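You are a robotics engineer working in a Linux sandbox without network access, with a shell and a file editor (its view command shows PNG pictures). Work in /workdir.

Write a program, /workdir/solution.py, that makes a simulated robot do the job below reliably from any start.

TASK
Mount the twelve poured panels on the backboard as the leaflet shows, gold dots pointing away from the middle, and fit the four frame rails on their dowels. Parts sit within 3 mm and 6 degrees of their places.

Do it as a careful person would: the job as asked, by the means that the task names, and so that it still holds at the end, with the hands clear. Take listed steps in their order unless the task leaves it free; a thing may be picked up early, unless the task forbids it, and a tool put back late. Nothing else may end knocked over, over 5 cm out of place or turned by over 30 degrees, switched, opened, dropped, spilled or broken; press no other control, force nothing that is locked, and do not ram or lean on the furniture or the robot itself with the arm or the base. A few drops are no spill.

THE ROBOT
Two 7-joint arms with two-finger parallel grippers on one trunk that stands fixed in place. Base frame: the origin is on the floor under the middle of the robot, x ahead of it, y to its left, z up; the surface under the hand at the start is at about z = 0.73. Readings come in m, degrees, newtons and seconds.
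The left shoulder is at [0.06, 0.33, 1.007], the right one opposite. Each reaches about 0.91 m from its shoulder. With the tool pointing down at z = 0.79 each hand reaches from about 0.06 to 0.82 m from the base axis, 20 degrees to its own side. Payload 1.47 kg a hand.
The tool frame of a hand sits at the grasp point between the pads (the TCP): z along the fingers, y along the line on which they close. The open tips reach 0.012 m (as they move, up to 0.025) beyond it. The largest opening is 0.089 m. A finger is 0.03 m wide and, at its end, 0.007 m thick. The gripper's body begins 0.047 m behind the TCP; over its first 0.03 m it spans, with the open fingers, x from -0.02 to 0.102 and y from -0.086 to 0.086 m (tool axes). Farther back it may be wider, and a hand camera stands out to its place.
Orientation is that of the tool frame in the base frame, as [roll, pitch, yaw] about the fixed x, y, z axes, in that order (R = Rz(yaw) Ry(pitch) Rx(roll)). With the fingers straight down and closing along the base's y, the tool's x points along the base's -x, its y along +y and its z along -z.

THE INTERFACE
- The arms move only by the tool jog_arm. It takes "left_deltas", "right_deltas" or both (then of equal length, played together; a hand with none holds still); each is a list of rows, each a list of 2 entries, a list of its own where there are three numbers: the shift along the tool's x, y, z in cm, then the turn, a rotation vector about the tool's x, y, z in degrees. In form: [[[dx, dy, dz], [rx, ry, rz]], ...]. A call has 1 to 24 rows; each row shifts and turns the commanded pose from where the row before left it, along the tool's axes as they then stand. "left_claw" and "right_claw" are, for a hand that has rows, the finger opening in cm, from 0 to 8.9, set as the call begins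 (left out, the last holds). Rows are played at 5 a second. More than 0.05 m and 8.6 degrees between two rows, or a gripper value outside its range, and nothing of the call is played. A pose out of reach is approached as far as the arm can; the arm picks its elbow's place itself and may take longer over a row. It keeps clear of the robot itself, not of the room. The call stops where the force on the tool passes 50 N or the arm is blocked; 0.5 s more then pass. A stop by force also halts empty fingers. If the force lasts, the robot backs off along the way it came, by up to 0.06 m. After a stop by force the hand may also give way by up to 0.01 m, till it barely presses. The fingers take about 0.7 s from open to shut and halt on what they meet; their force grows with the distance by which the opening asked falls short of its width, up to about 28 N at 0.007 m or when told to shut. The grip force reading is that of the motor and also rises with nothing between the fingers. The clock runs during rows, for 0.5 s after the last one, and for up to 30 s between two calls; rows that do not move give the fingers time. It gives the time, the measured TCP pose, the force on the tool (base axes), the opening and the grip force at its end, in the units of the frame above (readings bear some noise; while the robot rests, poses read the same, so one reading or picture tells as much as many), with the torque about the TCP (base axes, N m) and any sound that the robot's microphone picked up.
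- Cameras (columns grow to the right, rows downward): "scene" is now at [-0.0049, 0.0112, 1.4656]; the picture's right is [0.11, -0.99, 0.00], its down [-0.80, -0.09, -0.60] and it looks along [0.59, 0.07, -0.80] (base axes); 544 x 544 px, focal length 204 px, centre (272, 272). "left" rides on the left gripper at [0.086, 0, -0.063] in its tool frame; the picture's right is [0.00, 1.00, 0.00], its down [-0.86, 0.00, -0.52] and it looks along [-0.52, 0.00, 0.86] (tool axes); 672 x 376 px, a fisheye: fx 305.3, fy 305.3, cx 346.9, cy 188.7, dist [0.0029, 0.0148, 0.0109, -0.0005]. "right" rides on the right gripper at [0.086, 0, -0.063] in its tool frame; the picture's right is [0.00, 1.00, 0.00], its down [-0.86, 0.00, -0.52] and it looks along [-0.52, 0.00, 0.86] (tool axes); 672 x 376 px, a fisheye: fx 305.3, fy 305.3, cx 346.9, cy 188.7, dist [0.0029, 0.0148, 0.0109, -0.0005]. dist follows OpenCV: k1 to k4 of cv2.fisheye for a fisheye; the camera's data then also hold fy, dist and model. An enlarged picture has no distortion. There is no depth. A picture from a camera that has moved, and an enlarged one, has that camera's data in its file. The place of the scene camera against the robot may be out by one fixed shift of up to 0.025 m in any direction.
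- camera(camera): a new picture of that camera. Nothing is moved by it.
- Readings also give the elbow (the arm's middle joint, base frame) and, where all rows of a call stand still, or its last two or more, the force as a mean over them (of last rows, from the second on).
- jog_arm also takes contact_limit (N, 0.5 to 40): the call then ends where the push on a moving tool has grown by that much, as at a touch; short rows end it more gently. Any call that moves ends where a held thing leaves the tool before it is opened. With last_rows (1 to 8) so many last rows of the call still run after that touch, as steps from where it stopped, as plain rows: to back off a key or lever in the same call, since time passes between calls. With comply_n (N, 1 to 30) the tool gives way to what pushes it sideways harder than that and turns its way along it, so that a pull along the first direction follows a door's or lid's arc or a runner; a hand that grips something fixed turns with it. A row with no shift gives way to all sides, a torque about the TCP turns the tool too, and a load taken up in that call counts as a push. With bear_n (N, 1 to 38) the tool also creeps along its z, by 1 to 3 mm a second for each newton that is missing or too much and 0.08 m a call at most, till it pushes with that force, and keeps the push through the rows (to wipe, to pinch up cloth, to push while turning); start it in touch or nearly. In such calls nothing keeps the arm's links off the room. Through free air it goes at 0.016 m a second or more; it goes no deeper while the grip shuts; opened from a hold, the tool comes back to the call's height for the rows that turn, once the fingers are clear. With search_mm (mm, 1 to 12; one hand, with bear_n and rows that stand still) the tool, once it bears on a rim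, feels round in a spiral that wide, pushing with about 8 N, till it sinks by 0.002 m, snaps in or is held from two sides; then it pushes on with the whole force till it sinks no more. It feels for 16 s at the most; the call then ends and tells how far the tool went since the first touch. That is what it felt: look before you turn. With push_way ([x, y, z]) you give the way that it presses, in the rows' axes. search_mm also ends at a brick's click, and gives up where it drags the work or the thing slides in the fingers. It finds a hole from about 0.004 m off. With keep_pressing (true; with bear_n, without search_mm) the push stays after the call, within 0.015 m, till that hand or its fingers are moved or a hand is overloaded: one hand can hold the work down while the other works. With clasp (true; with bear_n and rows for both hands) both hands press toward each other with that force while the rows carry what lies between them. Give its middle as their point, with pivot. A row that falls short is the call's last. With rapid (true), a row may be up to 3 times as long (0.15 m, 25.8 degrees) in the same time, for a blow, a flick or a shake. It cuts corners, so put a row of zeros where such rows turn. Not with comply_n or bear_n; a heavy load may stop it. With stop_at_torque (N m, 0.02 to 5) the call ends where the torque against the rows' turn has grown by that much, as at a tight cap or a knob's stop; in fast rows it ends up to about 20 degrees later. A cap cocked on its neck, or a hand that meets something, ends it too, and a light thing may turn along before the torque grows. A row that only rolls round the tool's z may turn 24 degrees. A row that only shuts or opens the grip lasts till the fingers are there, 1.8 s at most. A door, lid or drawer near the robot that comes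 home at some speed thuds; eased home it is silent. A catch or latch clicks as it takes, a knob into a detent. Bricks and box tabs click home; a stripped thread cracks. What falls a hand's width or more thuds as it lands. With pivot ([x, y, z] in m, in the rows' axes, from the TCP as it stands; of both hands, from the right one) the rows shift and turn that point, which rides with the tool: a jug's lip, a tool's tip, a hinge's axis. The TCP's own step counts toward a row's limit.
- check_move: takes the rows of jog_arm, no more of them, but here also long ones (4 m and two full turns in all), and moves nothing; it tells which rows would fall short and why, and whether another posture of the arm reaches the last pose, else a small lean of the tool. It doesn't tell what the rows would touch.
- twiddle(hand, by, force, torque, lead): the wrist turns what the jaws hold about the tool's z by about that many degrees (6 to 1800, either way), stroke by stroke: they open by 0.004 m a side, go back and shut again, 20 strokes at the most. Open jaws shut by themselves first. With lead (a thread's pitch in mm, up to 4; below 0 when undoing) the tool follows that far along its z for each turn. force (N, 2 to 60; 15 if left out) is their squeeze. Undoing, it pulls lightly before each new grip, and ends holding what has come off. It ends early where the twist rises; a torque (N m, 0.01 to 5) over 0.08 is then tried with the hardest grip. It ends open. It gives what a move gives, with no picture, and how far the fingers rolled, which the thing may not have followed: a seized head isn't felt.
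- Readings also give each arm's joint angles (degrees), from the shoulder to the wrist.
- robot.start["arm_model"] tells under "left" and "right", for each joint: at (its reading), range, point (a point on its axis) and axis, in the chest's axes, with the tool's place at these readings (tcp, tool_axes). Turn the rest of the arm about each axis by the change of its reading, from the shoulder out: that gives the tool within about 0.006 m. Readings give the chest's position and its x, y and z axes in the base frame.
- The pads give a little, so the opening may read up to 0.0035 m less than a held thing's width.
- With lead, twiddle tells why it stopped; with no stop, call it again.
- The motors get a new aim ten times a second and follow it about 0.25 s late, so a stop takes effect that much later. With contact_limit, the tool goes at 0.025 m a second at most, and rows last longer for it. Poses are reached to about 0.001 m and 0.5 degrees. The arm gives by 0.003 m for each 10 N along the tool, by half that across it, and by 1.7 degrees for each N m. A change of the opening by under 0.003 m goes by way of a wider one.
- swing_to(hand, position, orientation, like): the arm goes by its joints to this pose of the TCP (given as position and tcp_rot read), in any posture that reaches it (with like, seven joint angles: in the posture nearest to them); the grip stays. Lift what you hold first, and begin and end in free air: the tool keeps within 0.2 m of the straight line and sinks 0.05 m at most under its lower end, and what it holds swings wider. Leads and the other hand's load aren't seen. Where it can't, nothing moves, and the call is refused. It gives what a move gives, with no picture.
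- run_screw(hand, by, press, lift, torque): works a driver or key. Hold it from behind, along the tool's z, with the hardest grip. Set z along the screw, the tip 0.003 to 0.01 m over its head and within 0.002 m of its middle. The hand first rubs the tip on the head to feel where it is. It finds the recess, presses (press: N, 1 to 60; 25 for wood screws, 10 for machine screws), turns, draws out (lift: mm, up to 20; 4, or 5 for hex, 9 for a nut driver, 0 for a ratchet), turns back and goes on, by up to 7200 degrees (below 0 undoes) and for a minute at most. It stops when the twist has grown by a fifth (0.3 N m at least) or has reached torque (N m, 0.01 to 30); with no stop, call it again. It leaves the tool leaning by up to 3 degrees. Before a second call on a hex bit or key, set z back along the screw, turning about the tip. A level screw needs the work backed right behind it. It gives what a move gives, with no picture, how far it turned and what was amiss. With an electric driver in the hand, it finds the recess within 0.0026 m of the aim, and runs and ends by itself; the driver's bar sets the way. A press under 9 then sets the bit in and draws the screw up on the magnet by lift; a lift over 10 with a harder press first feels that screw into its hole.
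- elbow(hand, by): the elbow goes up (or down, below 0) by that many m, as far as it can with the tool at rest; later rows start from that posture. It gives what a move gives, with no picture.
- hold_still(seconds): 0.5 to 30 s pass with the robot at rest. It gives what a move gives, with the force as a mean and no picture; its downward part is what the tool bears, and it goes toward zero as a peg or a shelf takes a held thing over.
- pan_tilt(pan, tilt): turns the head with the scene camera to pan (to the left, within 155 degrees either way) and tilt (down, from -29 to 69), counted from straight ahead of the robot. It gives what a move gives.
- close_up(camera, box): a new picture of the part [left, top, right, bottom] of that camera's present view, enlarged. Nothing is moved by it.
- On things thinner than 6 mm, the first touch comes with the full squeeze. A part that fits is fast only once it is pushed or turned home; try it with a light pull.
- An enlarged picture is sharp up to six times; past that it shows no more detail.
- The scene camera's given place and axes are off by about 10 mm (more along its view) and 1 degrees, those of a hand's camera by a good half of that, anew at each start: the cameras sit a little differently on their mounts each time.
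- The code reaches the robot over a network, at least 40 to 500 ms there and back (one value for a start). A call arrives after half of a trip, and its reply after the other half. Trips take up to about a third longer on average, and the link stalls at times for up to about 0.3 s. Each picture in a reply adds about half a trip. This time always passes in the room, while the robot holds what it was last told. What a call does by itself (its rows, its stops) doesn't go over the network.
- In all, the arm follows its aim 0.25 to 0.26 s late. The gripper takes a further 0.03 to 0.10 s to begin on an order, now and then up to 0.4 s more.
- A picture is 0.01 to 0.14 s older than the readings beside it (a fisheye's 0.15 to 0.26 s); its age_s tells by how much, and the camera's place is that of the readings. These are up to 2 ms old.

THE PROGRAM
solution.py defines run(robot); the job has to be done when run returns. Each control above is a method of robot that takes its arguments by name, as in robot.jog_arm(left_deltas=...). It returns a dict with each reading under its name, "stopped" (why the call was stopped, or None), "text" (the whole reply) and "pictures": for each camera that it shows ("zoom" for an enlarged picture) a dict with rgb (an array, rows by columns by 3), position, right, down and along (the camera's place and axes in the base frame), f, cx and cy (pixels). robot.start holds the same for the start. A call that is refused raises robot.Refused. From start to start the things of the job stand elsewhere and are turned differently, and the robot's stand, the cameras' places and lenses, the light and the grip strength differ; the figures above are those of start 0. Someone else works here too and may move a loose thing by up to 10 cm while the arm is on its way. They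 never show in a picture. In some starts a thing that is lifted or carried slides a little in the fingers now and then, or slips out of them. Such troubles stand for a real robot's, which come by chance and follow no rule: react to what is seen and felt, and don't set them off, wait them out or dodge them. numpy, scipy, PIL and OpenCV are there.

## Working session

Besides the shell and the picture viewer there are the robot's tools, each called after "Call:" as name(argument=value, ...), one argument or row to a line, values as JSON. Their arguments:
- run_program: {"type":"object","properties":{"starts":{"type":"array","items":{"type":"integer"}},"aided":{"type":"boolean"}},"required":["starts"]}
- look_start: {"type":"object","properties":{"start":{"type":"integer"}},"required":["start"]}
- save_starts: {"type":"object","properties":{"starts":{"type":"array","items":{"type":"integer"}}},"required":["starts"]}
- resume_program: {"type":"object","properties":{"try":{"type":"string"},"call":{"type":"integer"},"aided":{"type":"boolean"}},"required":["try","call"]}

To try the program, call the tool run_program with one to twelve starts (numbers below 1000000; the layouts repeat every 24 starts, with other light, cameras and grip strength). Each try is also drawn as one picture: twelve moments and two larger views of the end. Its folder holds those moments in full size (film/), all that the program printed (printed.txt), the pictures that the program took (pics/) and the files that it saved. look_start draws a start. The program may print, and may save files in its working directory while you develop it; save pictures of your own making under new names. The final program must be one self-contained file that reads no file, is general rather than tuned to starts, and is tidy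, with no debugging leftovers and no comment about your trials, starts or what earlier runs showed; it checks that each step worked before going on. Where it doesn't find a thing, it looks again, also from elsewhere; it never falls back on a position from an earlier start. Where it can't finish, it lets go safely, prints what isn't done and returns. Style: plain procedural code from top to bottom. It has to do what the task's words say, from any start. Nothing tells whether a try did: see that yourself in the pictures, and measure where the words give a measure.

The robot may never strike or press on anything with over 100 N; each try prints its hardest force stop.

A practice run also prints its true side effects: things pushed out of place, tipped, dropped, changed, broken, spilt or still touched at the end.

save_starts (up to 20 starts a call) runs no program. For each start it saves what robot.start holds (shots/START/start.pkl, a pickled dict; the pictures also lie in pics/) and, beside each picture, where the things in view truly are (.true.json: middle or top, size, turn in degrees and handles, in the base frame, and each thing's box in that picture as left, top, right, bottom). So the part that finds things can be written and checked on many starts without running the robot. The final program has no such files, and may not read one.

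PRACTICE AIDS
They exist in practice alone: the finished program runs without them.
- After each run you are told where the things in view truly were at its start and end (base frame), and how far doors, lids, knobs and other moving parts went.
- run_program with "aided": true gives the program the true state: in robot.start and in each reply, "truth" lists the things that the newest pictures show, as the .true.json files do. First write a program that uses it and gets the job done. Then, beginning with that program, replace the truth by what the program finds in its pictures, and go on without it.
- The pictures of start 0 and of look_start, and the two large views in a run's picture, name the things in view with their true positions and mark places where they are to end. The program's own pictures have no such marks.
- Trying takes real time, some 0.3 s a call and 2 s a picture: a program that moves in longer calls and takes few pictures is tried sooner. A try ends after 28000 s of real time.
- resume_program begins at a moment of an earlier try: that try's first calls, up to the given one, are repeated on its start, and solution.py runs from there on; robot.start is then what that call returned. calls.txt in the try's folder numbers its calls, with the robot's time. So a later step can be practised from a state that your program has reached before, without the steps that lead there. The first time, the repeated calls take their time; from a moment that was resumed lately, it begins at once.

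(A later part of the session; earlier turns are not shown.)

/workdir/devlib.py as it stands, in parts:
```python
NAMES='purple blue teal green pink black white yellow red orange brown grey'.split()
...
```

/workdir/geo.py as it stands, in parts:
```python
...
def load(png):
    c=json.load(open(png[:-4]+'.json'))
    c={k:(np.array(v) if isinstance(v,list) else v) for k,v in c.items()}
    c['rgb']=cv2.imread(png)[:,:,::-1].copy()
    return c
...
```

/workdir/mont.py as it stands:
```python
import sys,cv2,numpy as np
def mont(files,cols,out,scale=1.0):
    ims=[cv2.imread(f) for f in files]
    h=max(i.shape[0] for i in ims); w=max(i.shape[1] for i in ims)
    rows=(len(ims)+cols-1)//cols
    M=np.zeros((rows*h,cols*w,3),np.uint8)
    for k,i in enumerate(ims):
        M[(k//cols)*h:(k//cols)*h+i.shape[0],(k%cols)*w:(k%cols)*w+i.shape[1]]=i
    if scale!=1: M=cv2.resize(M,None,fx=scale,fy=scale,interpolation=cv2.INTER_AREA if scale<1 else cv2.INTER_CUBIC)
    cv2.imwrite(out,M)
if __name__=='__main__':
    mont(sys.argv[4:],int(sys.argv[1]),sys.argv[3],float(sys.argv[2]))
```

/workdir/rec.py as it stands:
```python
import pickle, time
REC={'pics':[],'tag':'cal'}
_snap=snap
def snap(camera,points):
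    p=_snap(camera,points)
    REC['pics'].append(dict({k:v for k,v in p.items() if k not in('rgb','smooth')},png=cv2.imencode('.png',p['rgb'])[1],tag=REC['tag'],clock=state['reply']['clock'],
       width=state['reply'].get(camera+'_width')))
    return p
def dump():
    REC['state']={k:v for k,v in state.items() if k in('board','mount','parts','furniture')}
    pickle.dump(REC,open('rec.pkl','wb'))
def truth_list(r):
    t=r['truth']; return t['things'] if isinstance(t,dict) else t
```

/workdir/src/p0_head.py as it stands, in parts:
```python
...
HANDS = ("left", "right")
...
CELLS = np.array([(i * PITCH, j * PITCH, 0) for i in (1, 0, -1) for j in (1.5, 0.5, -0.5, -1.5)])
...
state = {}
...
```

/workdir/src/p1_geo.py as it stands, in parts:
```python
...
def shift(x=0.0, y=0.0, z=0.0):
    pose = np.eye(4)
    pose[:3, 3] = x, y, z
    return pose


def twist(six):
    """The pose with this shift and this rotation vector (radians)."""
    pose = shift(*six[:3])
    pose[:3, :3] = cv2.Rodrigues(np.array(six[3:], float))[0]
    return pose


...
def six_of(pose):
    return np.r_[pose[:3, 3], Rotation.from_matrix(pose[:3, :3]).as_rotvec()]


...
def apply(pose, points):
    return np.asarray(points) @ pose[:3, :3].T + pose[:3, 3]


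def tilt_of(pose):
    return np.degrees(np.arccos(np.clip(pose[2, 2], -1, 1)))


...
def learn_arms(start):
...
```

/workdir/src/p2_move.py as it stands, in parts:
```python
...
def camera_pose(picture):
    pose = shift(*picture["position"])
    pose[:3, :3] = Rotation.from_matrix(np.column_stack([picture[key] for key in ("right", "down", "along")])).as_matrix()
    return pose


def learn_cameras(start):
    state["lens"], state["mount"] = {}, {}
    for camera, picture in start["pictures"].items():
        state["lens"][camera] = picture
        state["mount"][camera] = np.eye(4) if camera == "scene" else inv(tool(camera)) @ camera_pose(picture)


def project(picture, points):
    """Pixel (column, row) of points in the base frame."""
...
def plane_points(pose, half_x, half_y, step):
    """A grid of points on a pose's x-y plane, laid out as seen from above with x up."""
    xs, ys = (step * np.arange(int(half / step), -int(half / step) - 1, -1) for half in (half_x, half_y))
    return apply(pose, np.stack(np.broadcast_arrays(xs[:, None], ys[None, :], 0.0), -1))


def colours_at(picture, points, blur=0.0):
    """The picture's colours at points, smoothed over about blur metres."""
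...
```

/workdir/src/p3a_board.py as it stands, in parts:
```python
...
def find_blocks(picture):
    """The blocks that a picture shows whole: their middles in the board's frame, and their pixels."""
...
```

```bash
cd /workdir && export OMP_NUM_THREADS=1 OPENBLAS_NUM_THREADS=1 && python - <<'E'
import pickle
b=pickle.load(open('boards.pkl','rb')); print(b[16]); b[16]=(0.495,0.1); pickle.dump(b,open('boards.pkl','wb'))
E
python mock.py; cat src/p0_head.py src/p1_geo.py src/p2_move.py src/p3a_board.py src/p4_plan.py devlib.py rec.py ds.py > solution.py
```

```text
(0.545, 0.1)
0 [0.498 0.048] (2, np.float64(-0.45), -0.4512) 22 -0.35 0.92 -158/12 -73/12 41/12 49/12 127/12 115/12 65/0 50/12 -40/12 -140/0 1
5 [ 0.651 -0.003] (2, np.float64(-0.512), -0.4939) 22 -0.342 0.92 -154/0 -66/12 34/12 106/12 115/0 106/12 53/0 33/12 -56/0 -149/0 1
6 [ 0.711 -0.012] (2, np.float64(-0.513), -0.5131) 24 -0.34 0.92 -152/12 -68/12 31/12 31/12 137/12 105/12 81/0 29/12 -86/24 -125/0 1
8 [ 0.705 -0.003] (2, np.float64(-0.508), -0.4862) 25 -0.341 0.92 -153/12 -69/12 30/12 107/12 118/0 106/12 82/0 30/12 -86/24 -124/0 2
10 [0.651 0.006] (2, np.float64(-0.51), -0.4876) 24 -0.343 0.92 -155/0 -69/12 33/12 106/12 115/0 107/12 54/0 34/12 -56/0 -148/0 1
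11 [0.645 0.096] (2, np.float64(-0.427), -0.3941) 26 -0.349 0.92 -163/0 -76/12 25/12 97/12 127/12 115/12 70/12 41/12 -77/24 -138/12 1
12 [0.705 0.099] (2, np.float64(-0.418), -0.4105) 22 -0.35 0.92 -164/0 -79/12 21/12 97/12 126/12 117/12 92/0 37/12 -76/24 -145/12 1
19 [0.495 0.099] (2, np.float64(-0.407), -0.3958) 22 -0.352 0.92 -160/12 -78/12 34/12 44/12 124/12 120/12 69/0 54/12 -90/12 -136/0 1
```

Call:
run_program(
  starts=[32],
  aided=true,
)

```text
start 32: the program ran to its end; ended at 300 s after 188 calls; force stops 0; side effects: none; picture: runs/008_start32/film.png
truly, at the start (base frame, m): purple poured panel middle [0.582, -0.306, 0.749], turned -76.0 degrees; blue poured panel middle [0.835, 0.266, 0.746], turned 18.0 degrees; teal poured panel middle [0.71, -0.451, 0.747], turned 123.0 degrees; green poured panel middle [0.702, 0.447, 0.747], turned 98.0 degrees; pink poured panel middle [0.577, -0.225, 0.749], turned -107.0 degrees; black poured panel middle [0.749, 0.321, 0.749], turned 113.0 degrees; white poured panel middle [0.76, -0.358, 0.749], turned -161.0 degrees; yellow poured panel middle [0.843, 0.353, 0.744], turned 88.0 degrees; red poured panel middle [0.665, 0.265, 0.749], turned -94.0 degrees; orange poured panel middle [0.762, -0.234, 0.749], turned -175.0 degrees; brown poured panel middle [0.598, 0.428, 0.749], turned 161.0 degrees; grey poured panel middle [0.482, -0.36, 0.749], turned -9.0 degrees; long frame rail middle [0.51, 0.165, 0.755], turned -90.0 degrees; long frame rail middle [0.51, -0.165, 0.755], turned -90.0 degrees; short frame rail middle [0.68, 0.2, 0.755], turned 0.0 degrees; short frame rail middle [0.819, -0.262, 0.755], turned -88.0 degrees
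truly, at the end (base frame, m): purple poured panel middle [0.582, -0.306, 0.749], turned -76.0 degrees; blue poured panel middle [0.835, 0.266, 0.746], turned 18.0 degrees; teal poured panel middle [0.71, -0.451, 0.747], turned 123.0 degrees; green poured panel middle [0.702, 0.447, 0.747], turned 98.0 degrees; pink poured panel middle [0.577, -0.225, 0.749], turned -107.0 degrees; black poured panel middle [0.749, 0.321, 0.749], turned 113.0 degrees; white poured panel middle [0.76, -0.358, 0.749], turned -161.0 degrees; yellow poured panel middle [0.843, 0.353, 0.744], turned 88.0 degrees; red poured panel middle [0.665, 0.265, 0.749], turned -94.0 degrees; orange poured panel middle [0.762, -0.234, 0.749], turned -175.0 degrees; brown poured panel middle [0.598, 0.428, 0.749], turned 161.0 degrees; grey poured panel middle [0.482, -0.36, 0.749], turned -9.0 degrees; long frame rail middle [0.51, 0.165, 0.755], turned -90.0 degrees; long frame rail middle [0.51, -0.165, 0.755], turned -90.0 degrees; short frame rail middle [0.68, 0.2, 0.755], turned 0.0 degrees; short frame rail middle [0.819, -0.262, 0.755], turned -88.0 degrees
board [6.950e-01 0.000e+00 7.554e-01 0.000e+00 0.000e+00 3.000e-04] t 79.8 49 11
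leaf True leaf True sv True sv True sv True sv True sv True sv True sv True sv True t 168.3 93
t 300.1 166
```

```bash
cd /workdir && ls runs/008_start32 runs/008_start32/pics | head -70 | tr '\n' ' ' && head -60 runs/008_start32/calls.txt | cut -c1-200
```

```text
runs/008_start32: calls.txt film film.png pics printed.txt rec.pkl solution.py  runs/008_start32/pics: 000_left.json 000_left.png 000_right.json 000_right.png 000_scene.json 000_scene.png 010_zoom.json 010_zoom.png 014_zoom.json 014_zoom.png 020_zoom.json 020_zoom.png 024_zoom.json 024_zoom.png 028_zoom.json 028_zoom.png 041_zoom.json 041_zoom.png 046_zoom.json 046_zoom.png 049_zoom.json 049_zoom.png 054_zoom.json 054_zoom.png 058_zoom.json 058_zoom.png 064_zoom.json 064_zoom.png 073_zoom.json 073_zoom.png 087_zoom.json 087_zoom.png 096_zoom.json 096_zoom.png 102_zoom.json 102_zoom.png 108_zoom.json 108_zoom.png 111_zoom.json 111_zoom.png 120_zoom.json 120_zoom.png 125_zoom.json 125_zoom.png 131_zoom.json 131_zoom.png 136_zoom.json 136_zoom.png 140_zoom.json 140_zoom.png 145_zoom.json 145_zoom.png 150_zoom.json 150_zoom.png 154_zoom.json 154_zoom.png 158_zoom.json 158_zoom.png 162_zoom.json 162_zoom.png 1 3.3 s swing_to
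2 5.4 s swing_to
3 6.7 s swing_to
4 8.2 s swing_to
5 9.5 s swing_to
6 10.9 s swing_to
7 12.8 s jog_arm
8 13.0 s close_up
9 16.1 s swing_to
10 17.9 s jog_arm
11 18.1 s close_up
12 19.6 s swing_to
13 22.4 s swing_to
14 23.4 s swing_to
15 25.4 s jog_arm
16 25.6 s close_up
17 28.4 s swing_to
18 30.3 s jog_arm
19 30.5 s close_up
20 32.1 s swing_to
21 34.0 s jog_arm
22 34.2 s close_up
23 36.5 s swing_to
24 38.5 s swing_to
25 40.5 s swing_to
26 42.4 s swing_to
27 44.2 s swing_to
28 46.2 s swing_to
29 48.4 s swing_to
30 50.1 s swing_to
31 52.0 s jog_arm
32 52.1 s close_up
33 54.1 s swing_to
34 55.3 s swing_to
35 57.1 s jog_arm
36 57.4 s close_up
37 59.7 s swing_to
38 61.6 s jog_arm
39 61.8 s close_up
40 65.2 s swing_to
41 66.3 s swing_to
42 68.2 s jog_arm
43 68.4 s close_up
44 70.6 s swing_to
45 72.5 s jog_arm
46 72.7 s close_up
47 74.9 s swing_to
48 77.1 s swing_to
49 78.4 s swing_to
50 79.8 s swing_to
51 80.0 s close_up
52 82.1 s swing_to
53 83.8 s swing_to
54 86.0 s swing_to
55 87.5 s swing_to
56 89.0 s swing_to
57 90.8 s jog_arm
58 91.0 s close_up
59 93.6 s swing_to
60 95.2 s swing_to
```

View /workdir/runs/008_start32/film.png

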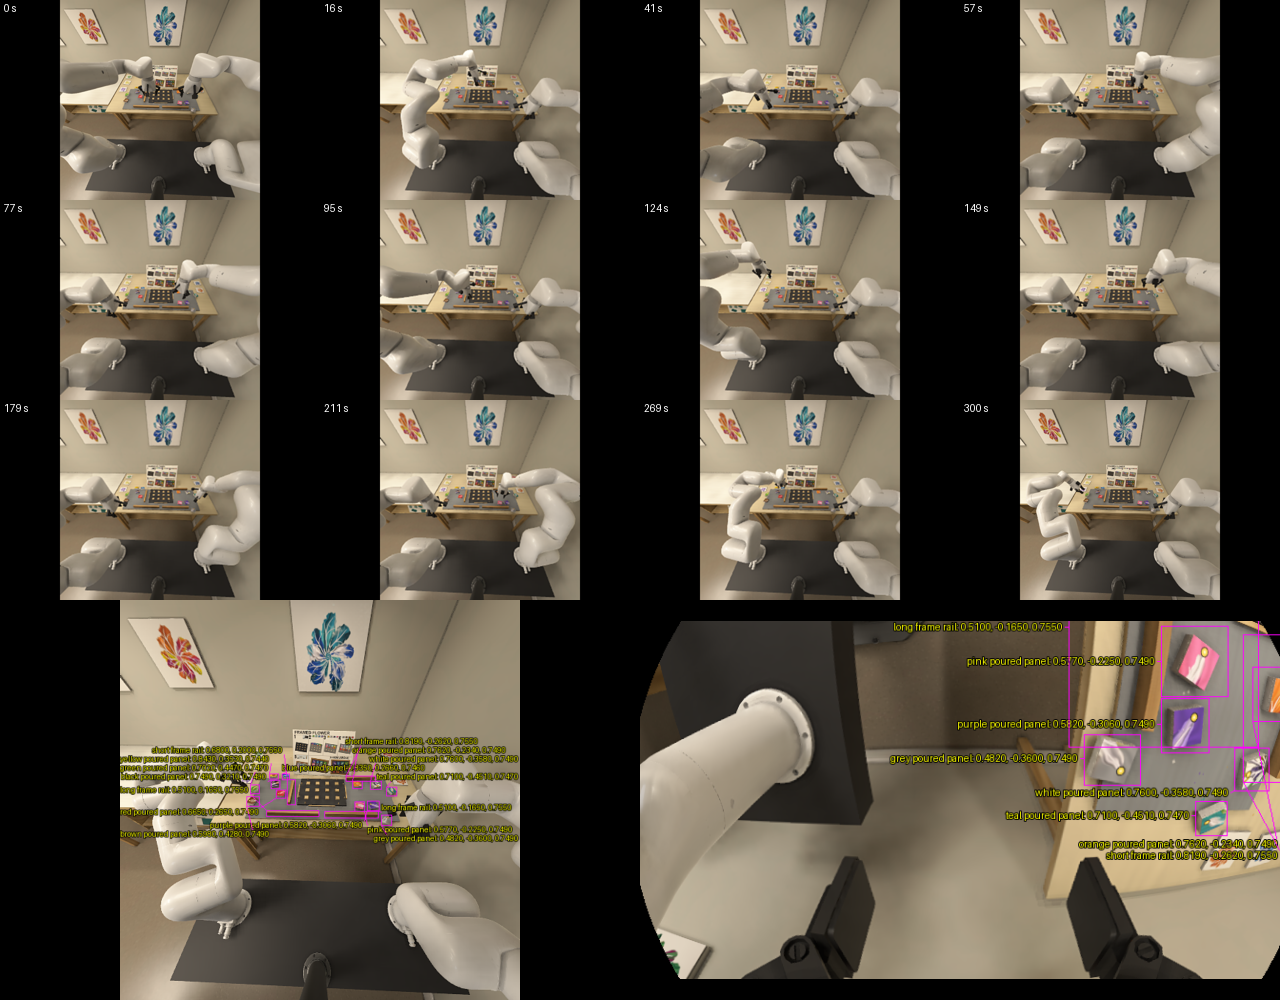

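```bash
cd /workdir && export OMP_NUM_THREADS=1 OPENBLAS_NUM_THREADS=1 && cat > off.py <<'E'
import sys,pickle,time,glob
SRC=sorted(glob.glob('/workdir/src/p*.py'))
for f in SRC+['/workdir/devlib.py']: exec(compile(open(f).read(),f,'exec'))
np.set_printoptions(suppress=True,linewidth=160,precision=4)
def load(run):
    d=glob.glob(f'/workdir/runs/{run}*')[0]; R=pickle.load(open(d+'/rec.pkl','rb')); n=int(d.split('start')[-1])
    st=pickle.load(open(f'/workdir/shots/{n%24}/start.pkl','rb'))
    state.clear(); state.update(reply=st,parts=[]); learn_arms(st); learn_cameras(st)
    state.update(R['state'])
    for p in R['pics']:
        p['rgb']=cv2.imdecode(p.pop('png'),1); p['smooth']={}
        p['pose']=p['base']@state['mount'][p['camera']]
    R['n']=n
    return R
def save(name,im): cv2.imwrite('/workdir/v/'+name+'.png',np.clip(np.nan_to_num(im),0,255).astype(np.uint8)[...,::-1] if im.ndim==3 else np.clip(np.nan_to_num(im),0,255).astype(np.uint8))
def sheet(name,ims,cols,size=None):
    size=size or ims[0].shape[1::-1]
    ims=[cv2.resize(np.clip(np.nan_to_num(i if i.ndim==3 else np.dstack([i]*3)),0,255).astype(np.uint8),size,interpolation=cv2.INTER_AREA) for i in ims]
    ims+=[ims[0]*0]*(-len(ims)%cols)
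    save(name,np.vstack([np.hstack(ims[k:k+cols]) for k in range(0,len(ims),cols)]))
E
cat > t.py <<'E'
exec(open('off.py').read())
R=load('008')
print([(p['tag'],p['camera'][0],p['rgb'].shape[:2],round(p['f'])) for p in R['pics']])
sheet('a',[p['rgb'] for p in R['pics'][:21]],6,(260,260))
E
python t.py
```

```text
[('cal', 'l', (672, 672), 518), ('cal', 'l', (672, 672), 844), ('cal', 'l', (672, 672), 627), ('cal', 'l', (672, 672), 702), ('cal', 'l', (672, 672), 882), ('cal', 'r', (672, 672), 702), ('cal', 'r', (672, 672), 740), ('cal', 'r', (672, 672), 625), ('cal', 'r', (672, 672), 784), ('cal', 'r', (672, 672), 695), ('cal', 's', (544, 544), 1364), ('leaflet', 'l', (672, 672), 569), ('leaflet', 'r', (672, 672), 561), ('survey', 'l', (672, 672), 658), ('survey', 'l', (672, 672), 659), ('survey', 'l', (672, 672), 686), ('survey', 'l', (672, 672), 712), ('survey', 'r', (672, 672), 665), ('survey', 'r', (672, 672), 665), ('survey', 'r', (672, 672), 691), ('survey', 'r', (672, 672), 668), ('teal', 'r', (672, 672), 947), ('grey', 'r', (672, 672), 992), ('white', 'r', (672, 672), 1053), ('purple', 'r', (672, 672), 992), ('short', 'r', (672, 672), 508), ('short', 'r', (672, 672), 540), ('orange', 'r', (672, 672), 1061), ('pink', 'r', (672, 672), 986), ('long', 'r', (672, 672), 366), ('long', 'r', (672, 672), 365), ('long', 'l', (672, 672), 366), ('long', 'l', (672, 672), 364), ('short', 'l', (672, 672), 528), ('short', 'l', (672, 672), 526), ('red', 'l', (672, 672), 923), ('blue', 'l', (672, 672), 1082), ('black', 'l', (672, 672), 934), ('yellow', 'l', (672, 672), 1082), ('brown', 'l', (672, 672), 923), ('green', 'l', (672, 672), 882)]
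```

View /workdir/v/a.png

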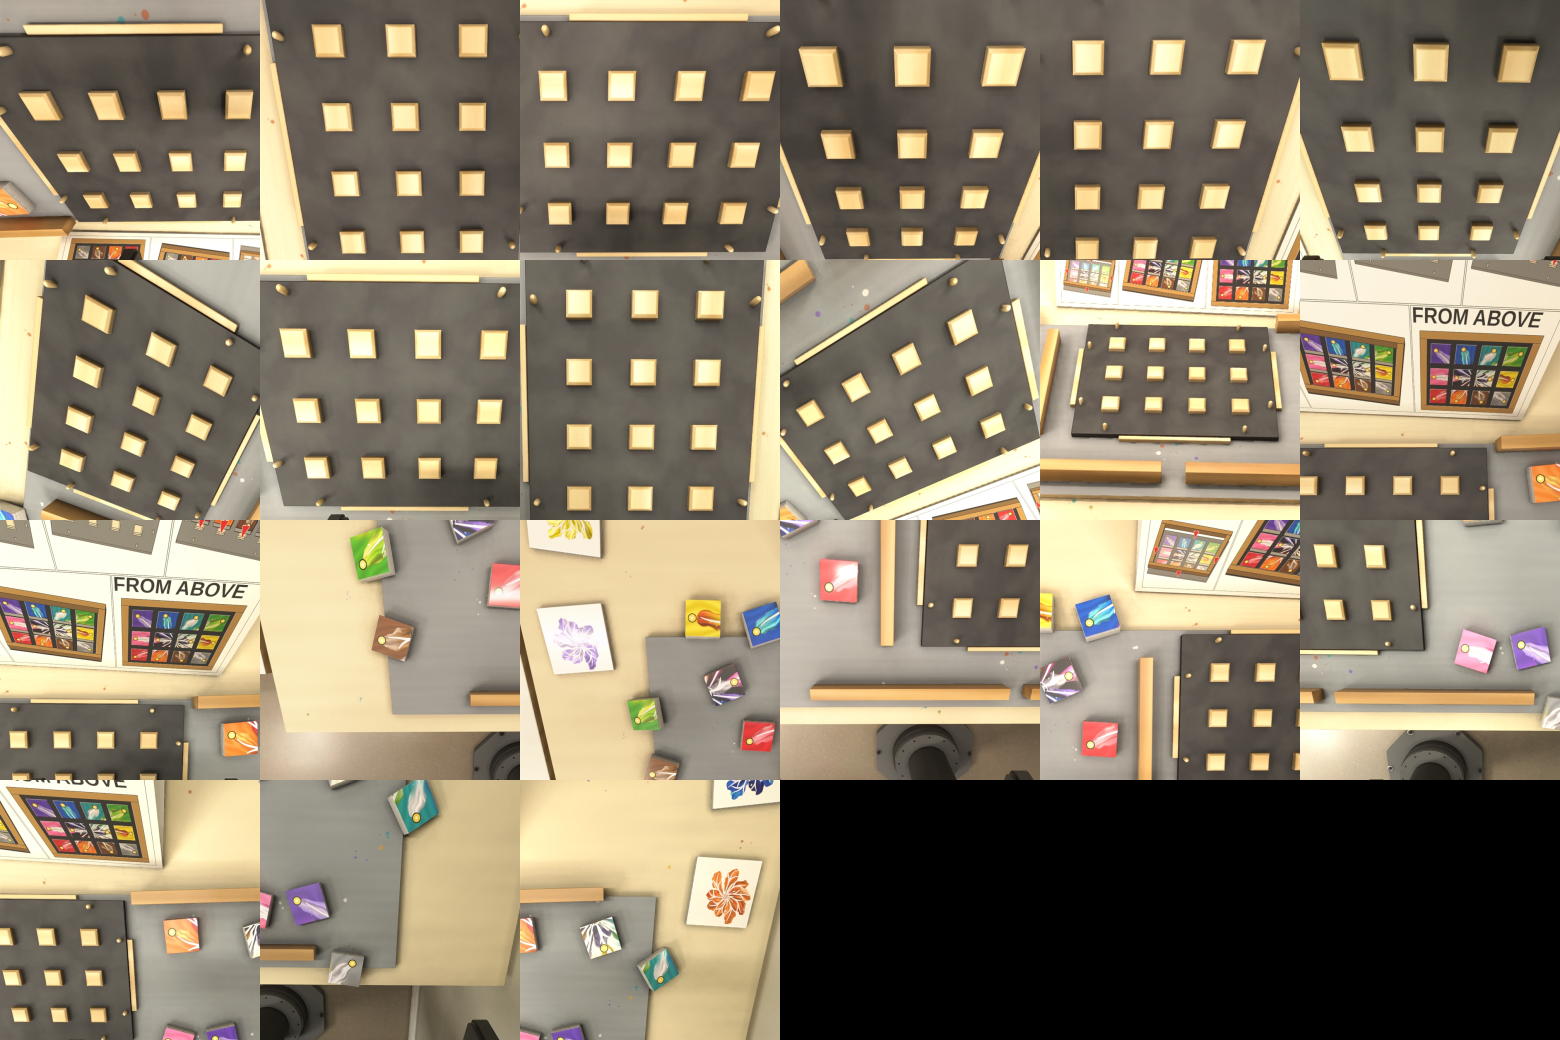

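```bash
cd /workdir && export OMP_NUM_THREADS=1 OPENBLAS_NUM_THREADS=1 && cat > t.py <<'E'
exec(open('off.py').read())
R=load('008')
S=[(p,find_blocks(p)) for p in R['pics'] if p['tag']=='cal']
print([len(b) for _,b in S])
print([round(180-tilt_of(p['base'])) for p,_ in S])
for p,b in S:
    pts,px=map(np.array,zip(*b)); e=project(p,apply(state['board'],pts))-px
    print(p['camera'],e.mean(0),e.std(0), 'mm/px',round(1000*norm(p['pose'][:3,3]-state['board'][:3,3])/p['f'],2))
for c in HANDS: print(c,six_of(state['mount'][c]))
# reported pose vs tool
for p,_ in S[:10]: print(six_of(inv(p['base'])@camera_pose(p)))
for dz in (-0.004,-0.002,0,0.002):
    B0=state['board'].copy(); M0=dict(state['mount'])
    def mis(x):
        B=B0@twist([x[0],x[1],dz,0,0,x[2]]); e=[]
        for p,b in S[:10]:
            k=HANDS.index(p['camera']); pts,px=map(np.array,zip(*b))
            e.append((project(dict(p,pose=p['base']@M0[p['camera']]@twist(x[3+6*k:9+6*k])),apply(B,pts))-px).ravel())
        return np.concatenate(e)
    f=least_squares(mis,np.zeros(15),x_scale=0.01); print(dz,np.sqrt(np.mean(f.fun**2)),f.x[:3])
E
python t.py
```

```text
[12, 12, 12, 12, 12, 12, 12, 12, 12, 12, 12]
[12, 12, 12, 12, 0, 12, 0, 12, 24, 0, 41]
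left [0.1552 0.4027] [0.8083 0.6321] mm/px 0.49
left [0.4073 0.2027] [0.32   0.4576] mm/px 0.4
left [-0.0679 -0.2019] [0.4594 0.2173] mm/px 0.42
left [-0.1573  0.0755] [0.3972 0.865 ] mm/px 0.37
left [-0.7709 -0.1654] [0.4918 0.5742] mm/px 0.39
right [-0.044  -1.0344] [0.3704 0.6908] mm/px 0.38
right [-0.276  -0.3578] [0.4189 0.2865] mm/px 0.56
right [-0.1312  0.4625] [0.614  0.2841] mm/px 0.43
right [ 0.2034 -0.2204] [0.2379 0.3174] mm/px 0.41
right [0.1625 0.8162] [0.5126 0.3555] mm/px 0.5
scene [0.0024 0.0182] [0.1127 0.2104] mm/px 0.74
left [ 0.0905 -0.0058 -0.0636 -0.4366 -0.4254  1.5306]
right [ 0.0915 -0.0018 -0.072  -0.4301 -0.4166  1.5219]
[ 0.0854  0.0012 -0.0634 -0.4275 -0.4269  1.5293]
[ 0.0852 -0.0009 -0.0635 -0.4262 -0.4262  1.5286]
[ 0.0868 -0.0013 -0.0636 -0.4246 -0.4248  1.5294]
[ 0.0871  0.0005 -0.0636 -0.4251 -0.4256  1.5293]
[ 0.0875  0.0006 -0.0636 -0.4259 -0.4258  1.5291]
[ 0.0865  0.0002 -0.0637 -0.4248 -0.4259  1.5301]
[ 0.0865  0.0002 -0.0637 -0.425  -0.4261  1.5292]
[ 0.0864  0.0004 -0.0634 -0.4256 -0.4256  1.5288]
[ 0.0862  0.     -0.0641 -0.4271 -0.4239  1.5295]
[ 0.0861 -0.0004 -0.0638 -0.4273 -0.4264  1.529 ]
-0.004 1.4554892762867466 [ 0.0003 -0.     -0.0028]
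-0.002 0.9338171210258389 [ 0.0002 -0.     -0.0015]
0 0.6354894768956166 [ 0.     -0.     -0.0002]
0.002 0.8467253608932076 [-0.0001 -0.      0.0011]
```

```bash
cd /workdir && export OMP_NUM_THREADS=1 OPENBLAS_NUM_THREADS=1 && cat > t.py <<'E'
exec(open('off.py').read())
R=load('008')
ims=[]
for p in R['pics'][:10]:
    for cell in (0,11):
        B=state['board']@shift(*CELLS[cell])@shift(z=0.0018)
        pts=plane_points(B,0.02,0.02,0.0002); c=np.nan_to_num(colours_at(p,pts))
        wood=c[...,0]-0.5*c[...,2]; d,l=np.percentile(wood,(20,93))
        m=(wood>d+0.35*(l-d)).astype(np.uint8)
        c=c.astype(np.uint8).copy(); cs,_=cv2.findContours(m,0,1); cv2.drawContours(c,cs,-1,(255,0,0),1)
        s=p['pose'][:3,3]-B[:3,3]; cv2.line(c,(100,100),(int(100-60*s[1]/s[2]),int(100-60*s[0]/s[2])),(0,0,255))
        ims.append(c)
sheet('a',ims,7)
E
python t.py
```

```text
(no output)
```

View /workdir/v/a.png

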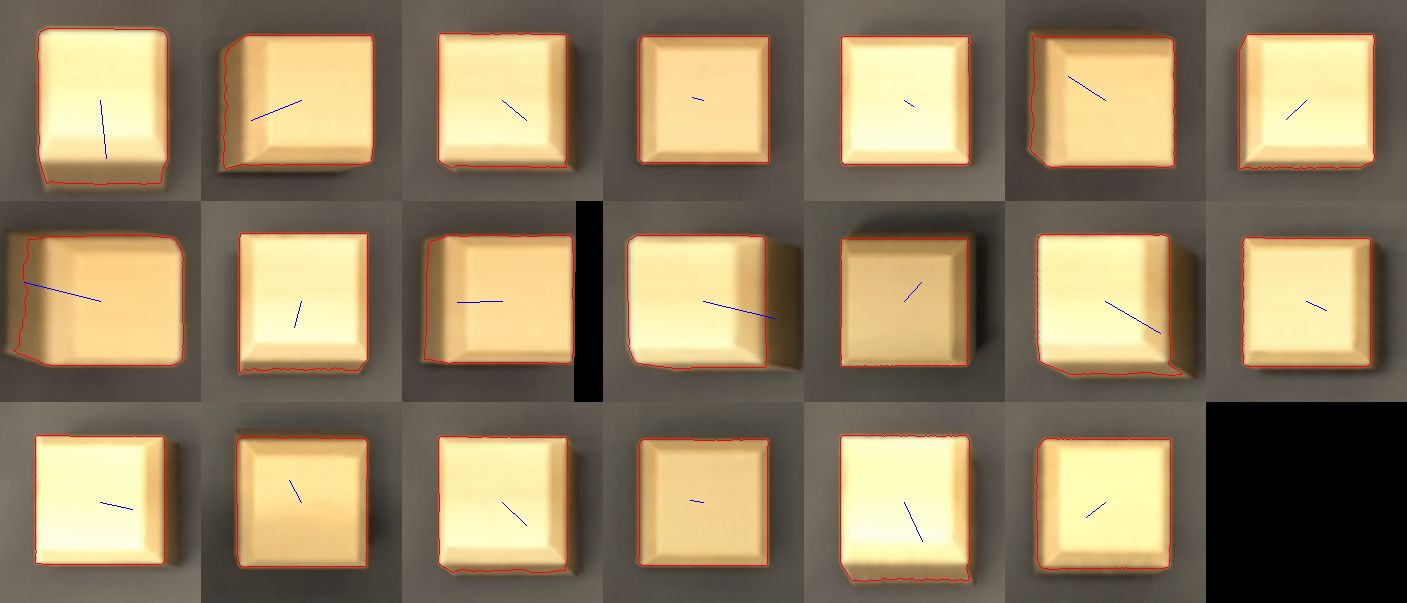

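```bash
cd /workdir && export OMP_NUM_THREADS=1 OPENBLAS_NUM_THREADS=1 && cat > t.py <<'E'
exec(open('off.py').read())
R=load('008')
sheet('a',[p['rgb'] for p in R['pics'] if p['tag'] in NAMES],4,(336,336))
sheet('b',[p['rgb'] for p in R['pics'] if p['tag']=='leaflet'],2)
E
python t.py
```

```text
(no output)
```

View /workdir/v/a.png

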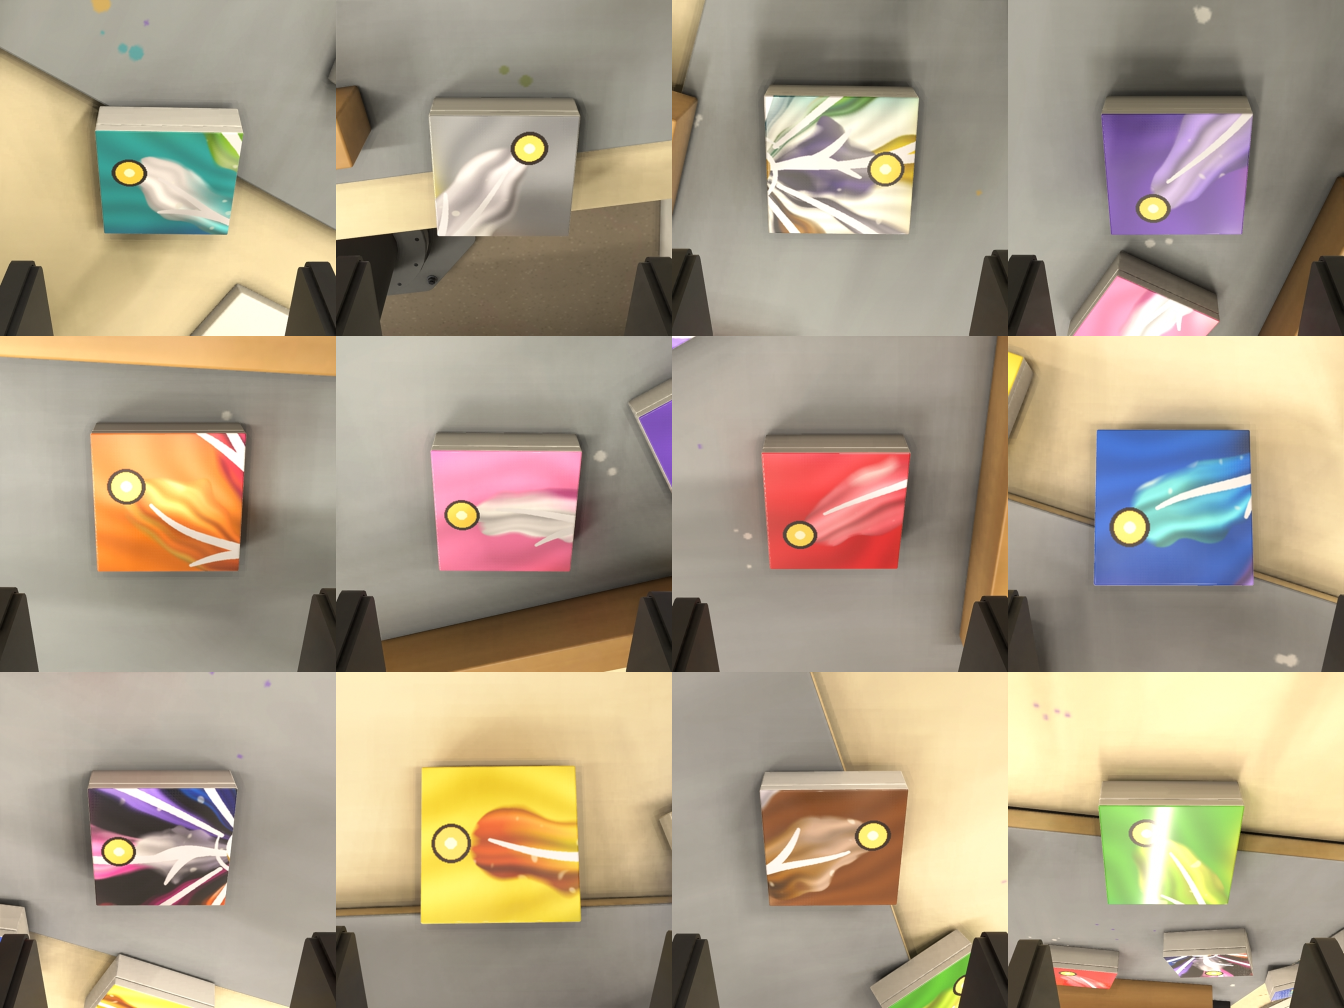

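View /workdir/v/b.png

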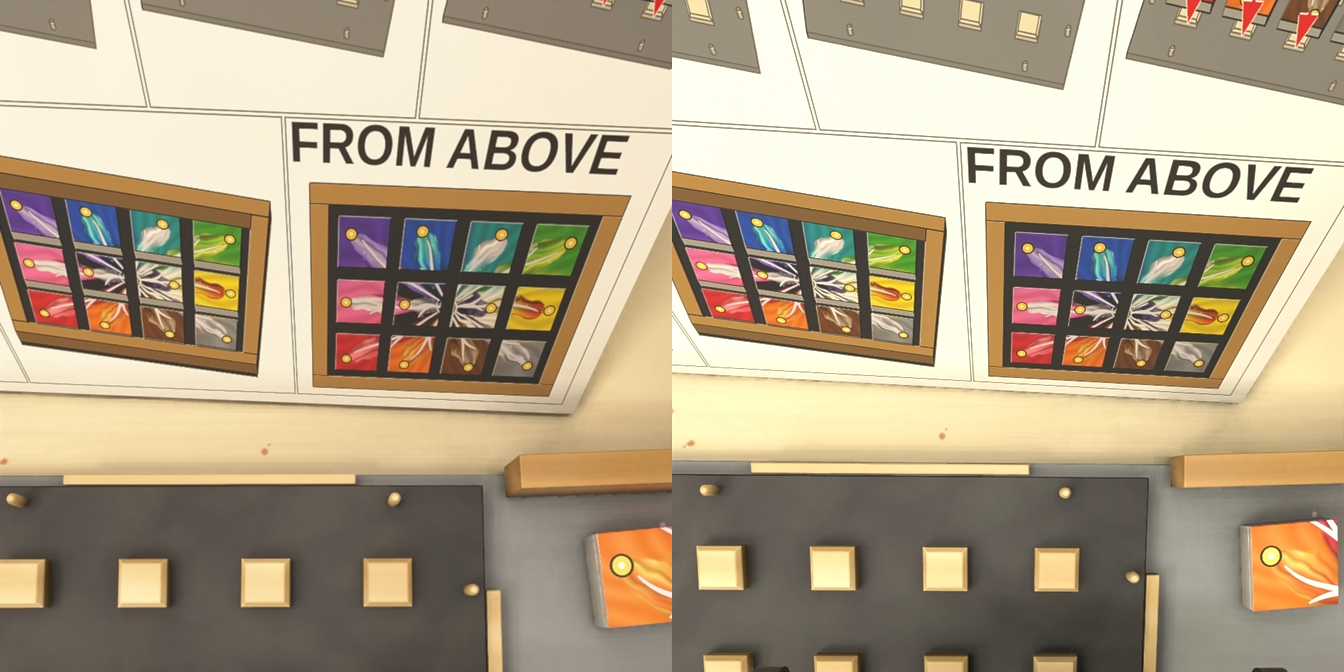

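```bash
cd /workdir && export OMP_NUM_THREADS=1 OPENBLAS_NUM_THREADS=1 && cat > t.py <<'E'
exec(open('off.py').read())
R=load('008')
P=[p for p in R['pics'] if p['tag']=='leaflet']
Q=[]
for p in P:
    b=p['rgb'][...,2]; m=(b<0.6*np.percentile(b,90)).astype(np.uint8)
    for c in cv2.findContours(m,cv2.RETR_LIST,cv2.CHAIN_APPROX_NONE)[0]:
        if cv2.contourArea(c)>20000:
            q=cv2.approxPolyDP(c,8,True)[:,0]
            if len(q)==4 and q[:,0].min()>250 and q[:,1].max()<420: print(q.tolist()); Q.append(q[np.argsort(np.arctan2(*(q-q.mean(0)).T[::-1]))])
def tri(px):
    return least_squares(lambda X:np.concatenate([project(p,X)-u for p,u in zip(P,px)]),[0.85,0,0.76],x_scale=0.01)
X=[]
for k in range(4):
    f=tri([q[k] for q in Q]); X.append(f.x); print(f.x,f.fun)
X=np.array(X); print(norm(X-np.roll(X,1,0),axis=1))
print('corner',tri([(572,414),(1238-672,404)]).x)
n=np.cross(X[1]-X[0],X[3]-X[0]); print(n/norm(n))
print(norm(P[0]['pose'][:3,3]-P[1]['pose'][:3,3]))
H=cv2.getPerspectiveTransform(Q[0].astype(np.float32),np.float32([[0,0],[298*3,0],[298*3,234*3],[0,234*3]])+30)
save('a',cv2.warpPerspective(P[0]['rgb'],H,(298*3+60,234*3+60),flags=cv2.INTER_CUBIC))
E
python t.py; python mont.py 2 1.3 v/b.png shots/9/pics/000_scene.png shots/3/pics/000_scene.png; grep -il leaflet shots/*/pics/*.true.json | head -3
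```

```text
[[313, 386], [548, 396], [630, 195], [310, 182]]
[[316, 375], [546, 388], [639, 221], [313, 202]]
[ 0.9198 -0.059   0.836 ] [ 0.4842  0.0028 -0.4738 -0.0014]
[ 0.9141 -0.1899  0.8365] [ 1.355   0.1714 -1.339  -0.2921]
[ 0.8629 -0.1884  0.746 ] [ 0.6171  0.0637 -0.6336 -0.1119]
[ 0.8692 -0.0566  0.7445] [ 0.1815  0.0013 -0.1849 -0.0011]
[0.1046 0.131  0.104  0.132 ]
corner [ 0.8547 -0.2037  0.7396]
[ 0.8738 -0.0404 -0.4846]
0.062322761699390654
```

View /workdir/v/a.png

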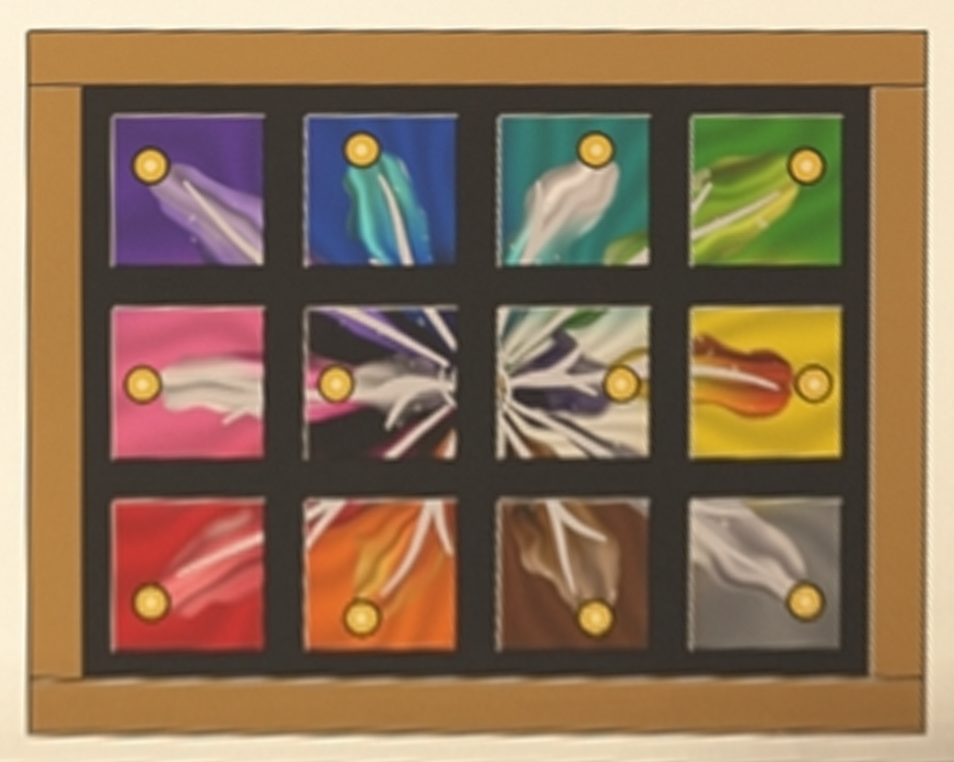

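```bash
cd /workdir && export OMP_NUM_THREADS=1 OPENBLAS_NUM_THREADS=1 && cat >> t.py <<'E'
import json
from PIL import Image
c=X.mean(0); up=(X[0]+X[1]-X[2]-X[3]); up/=norm(up); left=X[0]+X[3]-X[1]-X[2]; left-=up*(left@up); left/=norm(left)
T=np.eye(4); T[:3,0],T[:3,1],T[:3,2],T[:3,3]=up,left,np.cross(up,left),c
j=json.load(open('runs/008_start32/pics/000_scene.json')); print(j)
pic=dict(j,rgb=np.array(Image.open('runs/008_start32/pics/000_scene.png').convert('RGB')),smooth={})
pic['pose']=camera_pose(pic)@state['mount']['scene']
pts=plane_points(T@shift(0.1,0.15),0.2,0.3,0.0005)
a=colours_at(pic,pts)
b=colours_at([p for p in R['pics'] if p['tag']=='survey'][3],pts)
a=np.where(np.isnan(b),a,b).astype(np.uint8).copy()
for k in range(-2,8):
    cv2.line(a,(0,600-100*k),(20,600-100*k),(255,0,0)); cv2.putText(a,str(5*k),(22,604-100*k),0,0.4,(255,0,0))
for k in range(-3,10):
    cv2.line(a,(900-100*k,0),(900-100*k,20),(255,0,0)); cv2.putText(a,str(5*k),(890-100*k,34),0,0.4,(255,0,0))
save('a',a)
E
python t.py | tail -1 | cut -c1-600
```

```text
{'position': [0.0026, 0.0011, 1.4737], 'right': [0.0108, -0.9999, 0.0], 'down': [-0.7514, -0.0081, -0.6598], 'along': [0.6598, 0.0071, -0.7514], 'f': 210.7, 'cx': 272.0, 'cy': 272.0, 'age_s': 0.13}
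```

View /workdir/v/a.png

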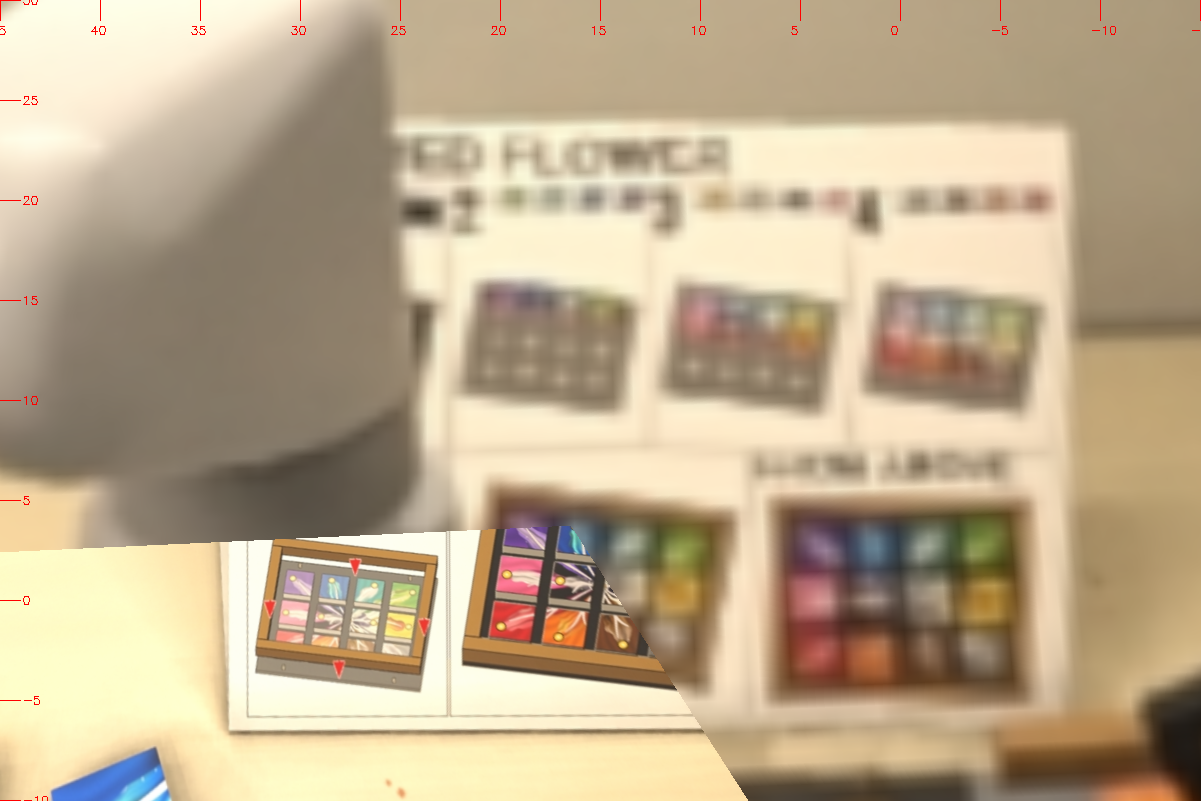

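```bash
cd /workdir && export OMP_NUM_THREADS=1 OPENBLAS_NUM_THREADS=1 && cat > t.py <<'E'
exec(open('off.py').read())
R=load('008')
P=[p for p in R['pics'] if p['tag'] in('long','short')]
ims=[p['rgb'] for p in P]
sheet('a',ims,4,(380,380))
E
python t.py
```

```text
(no output)
```

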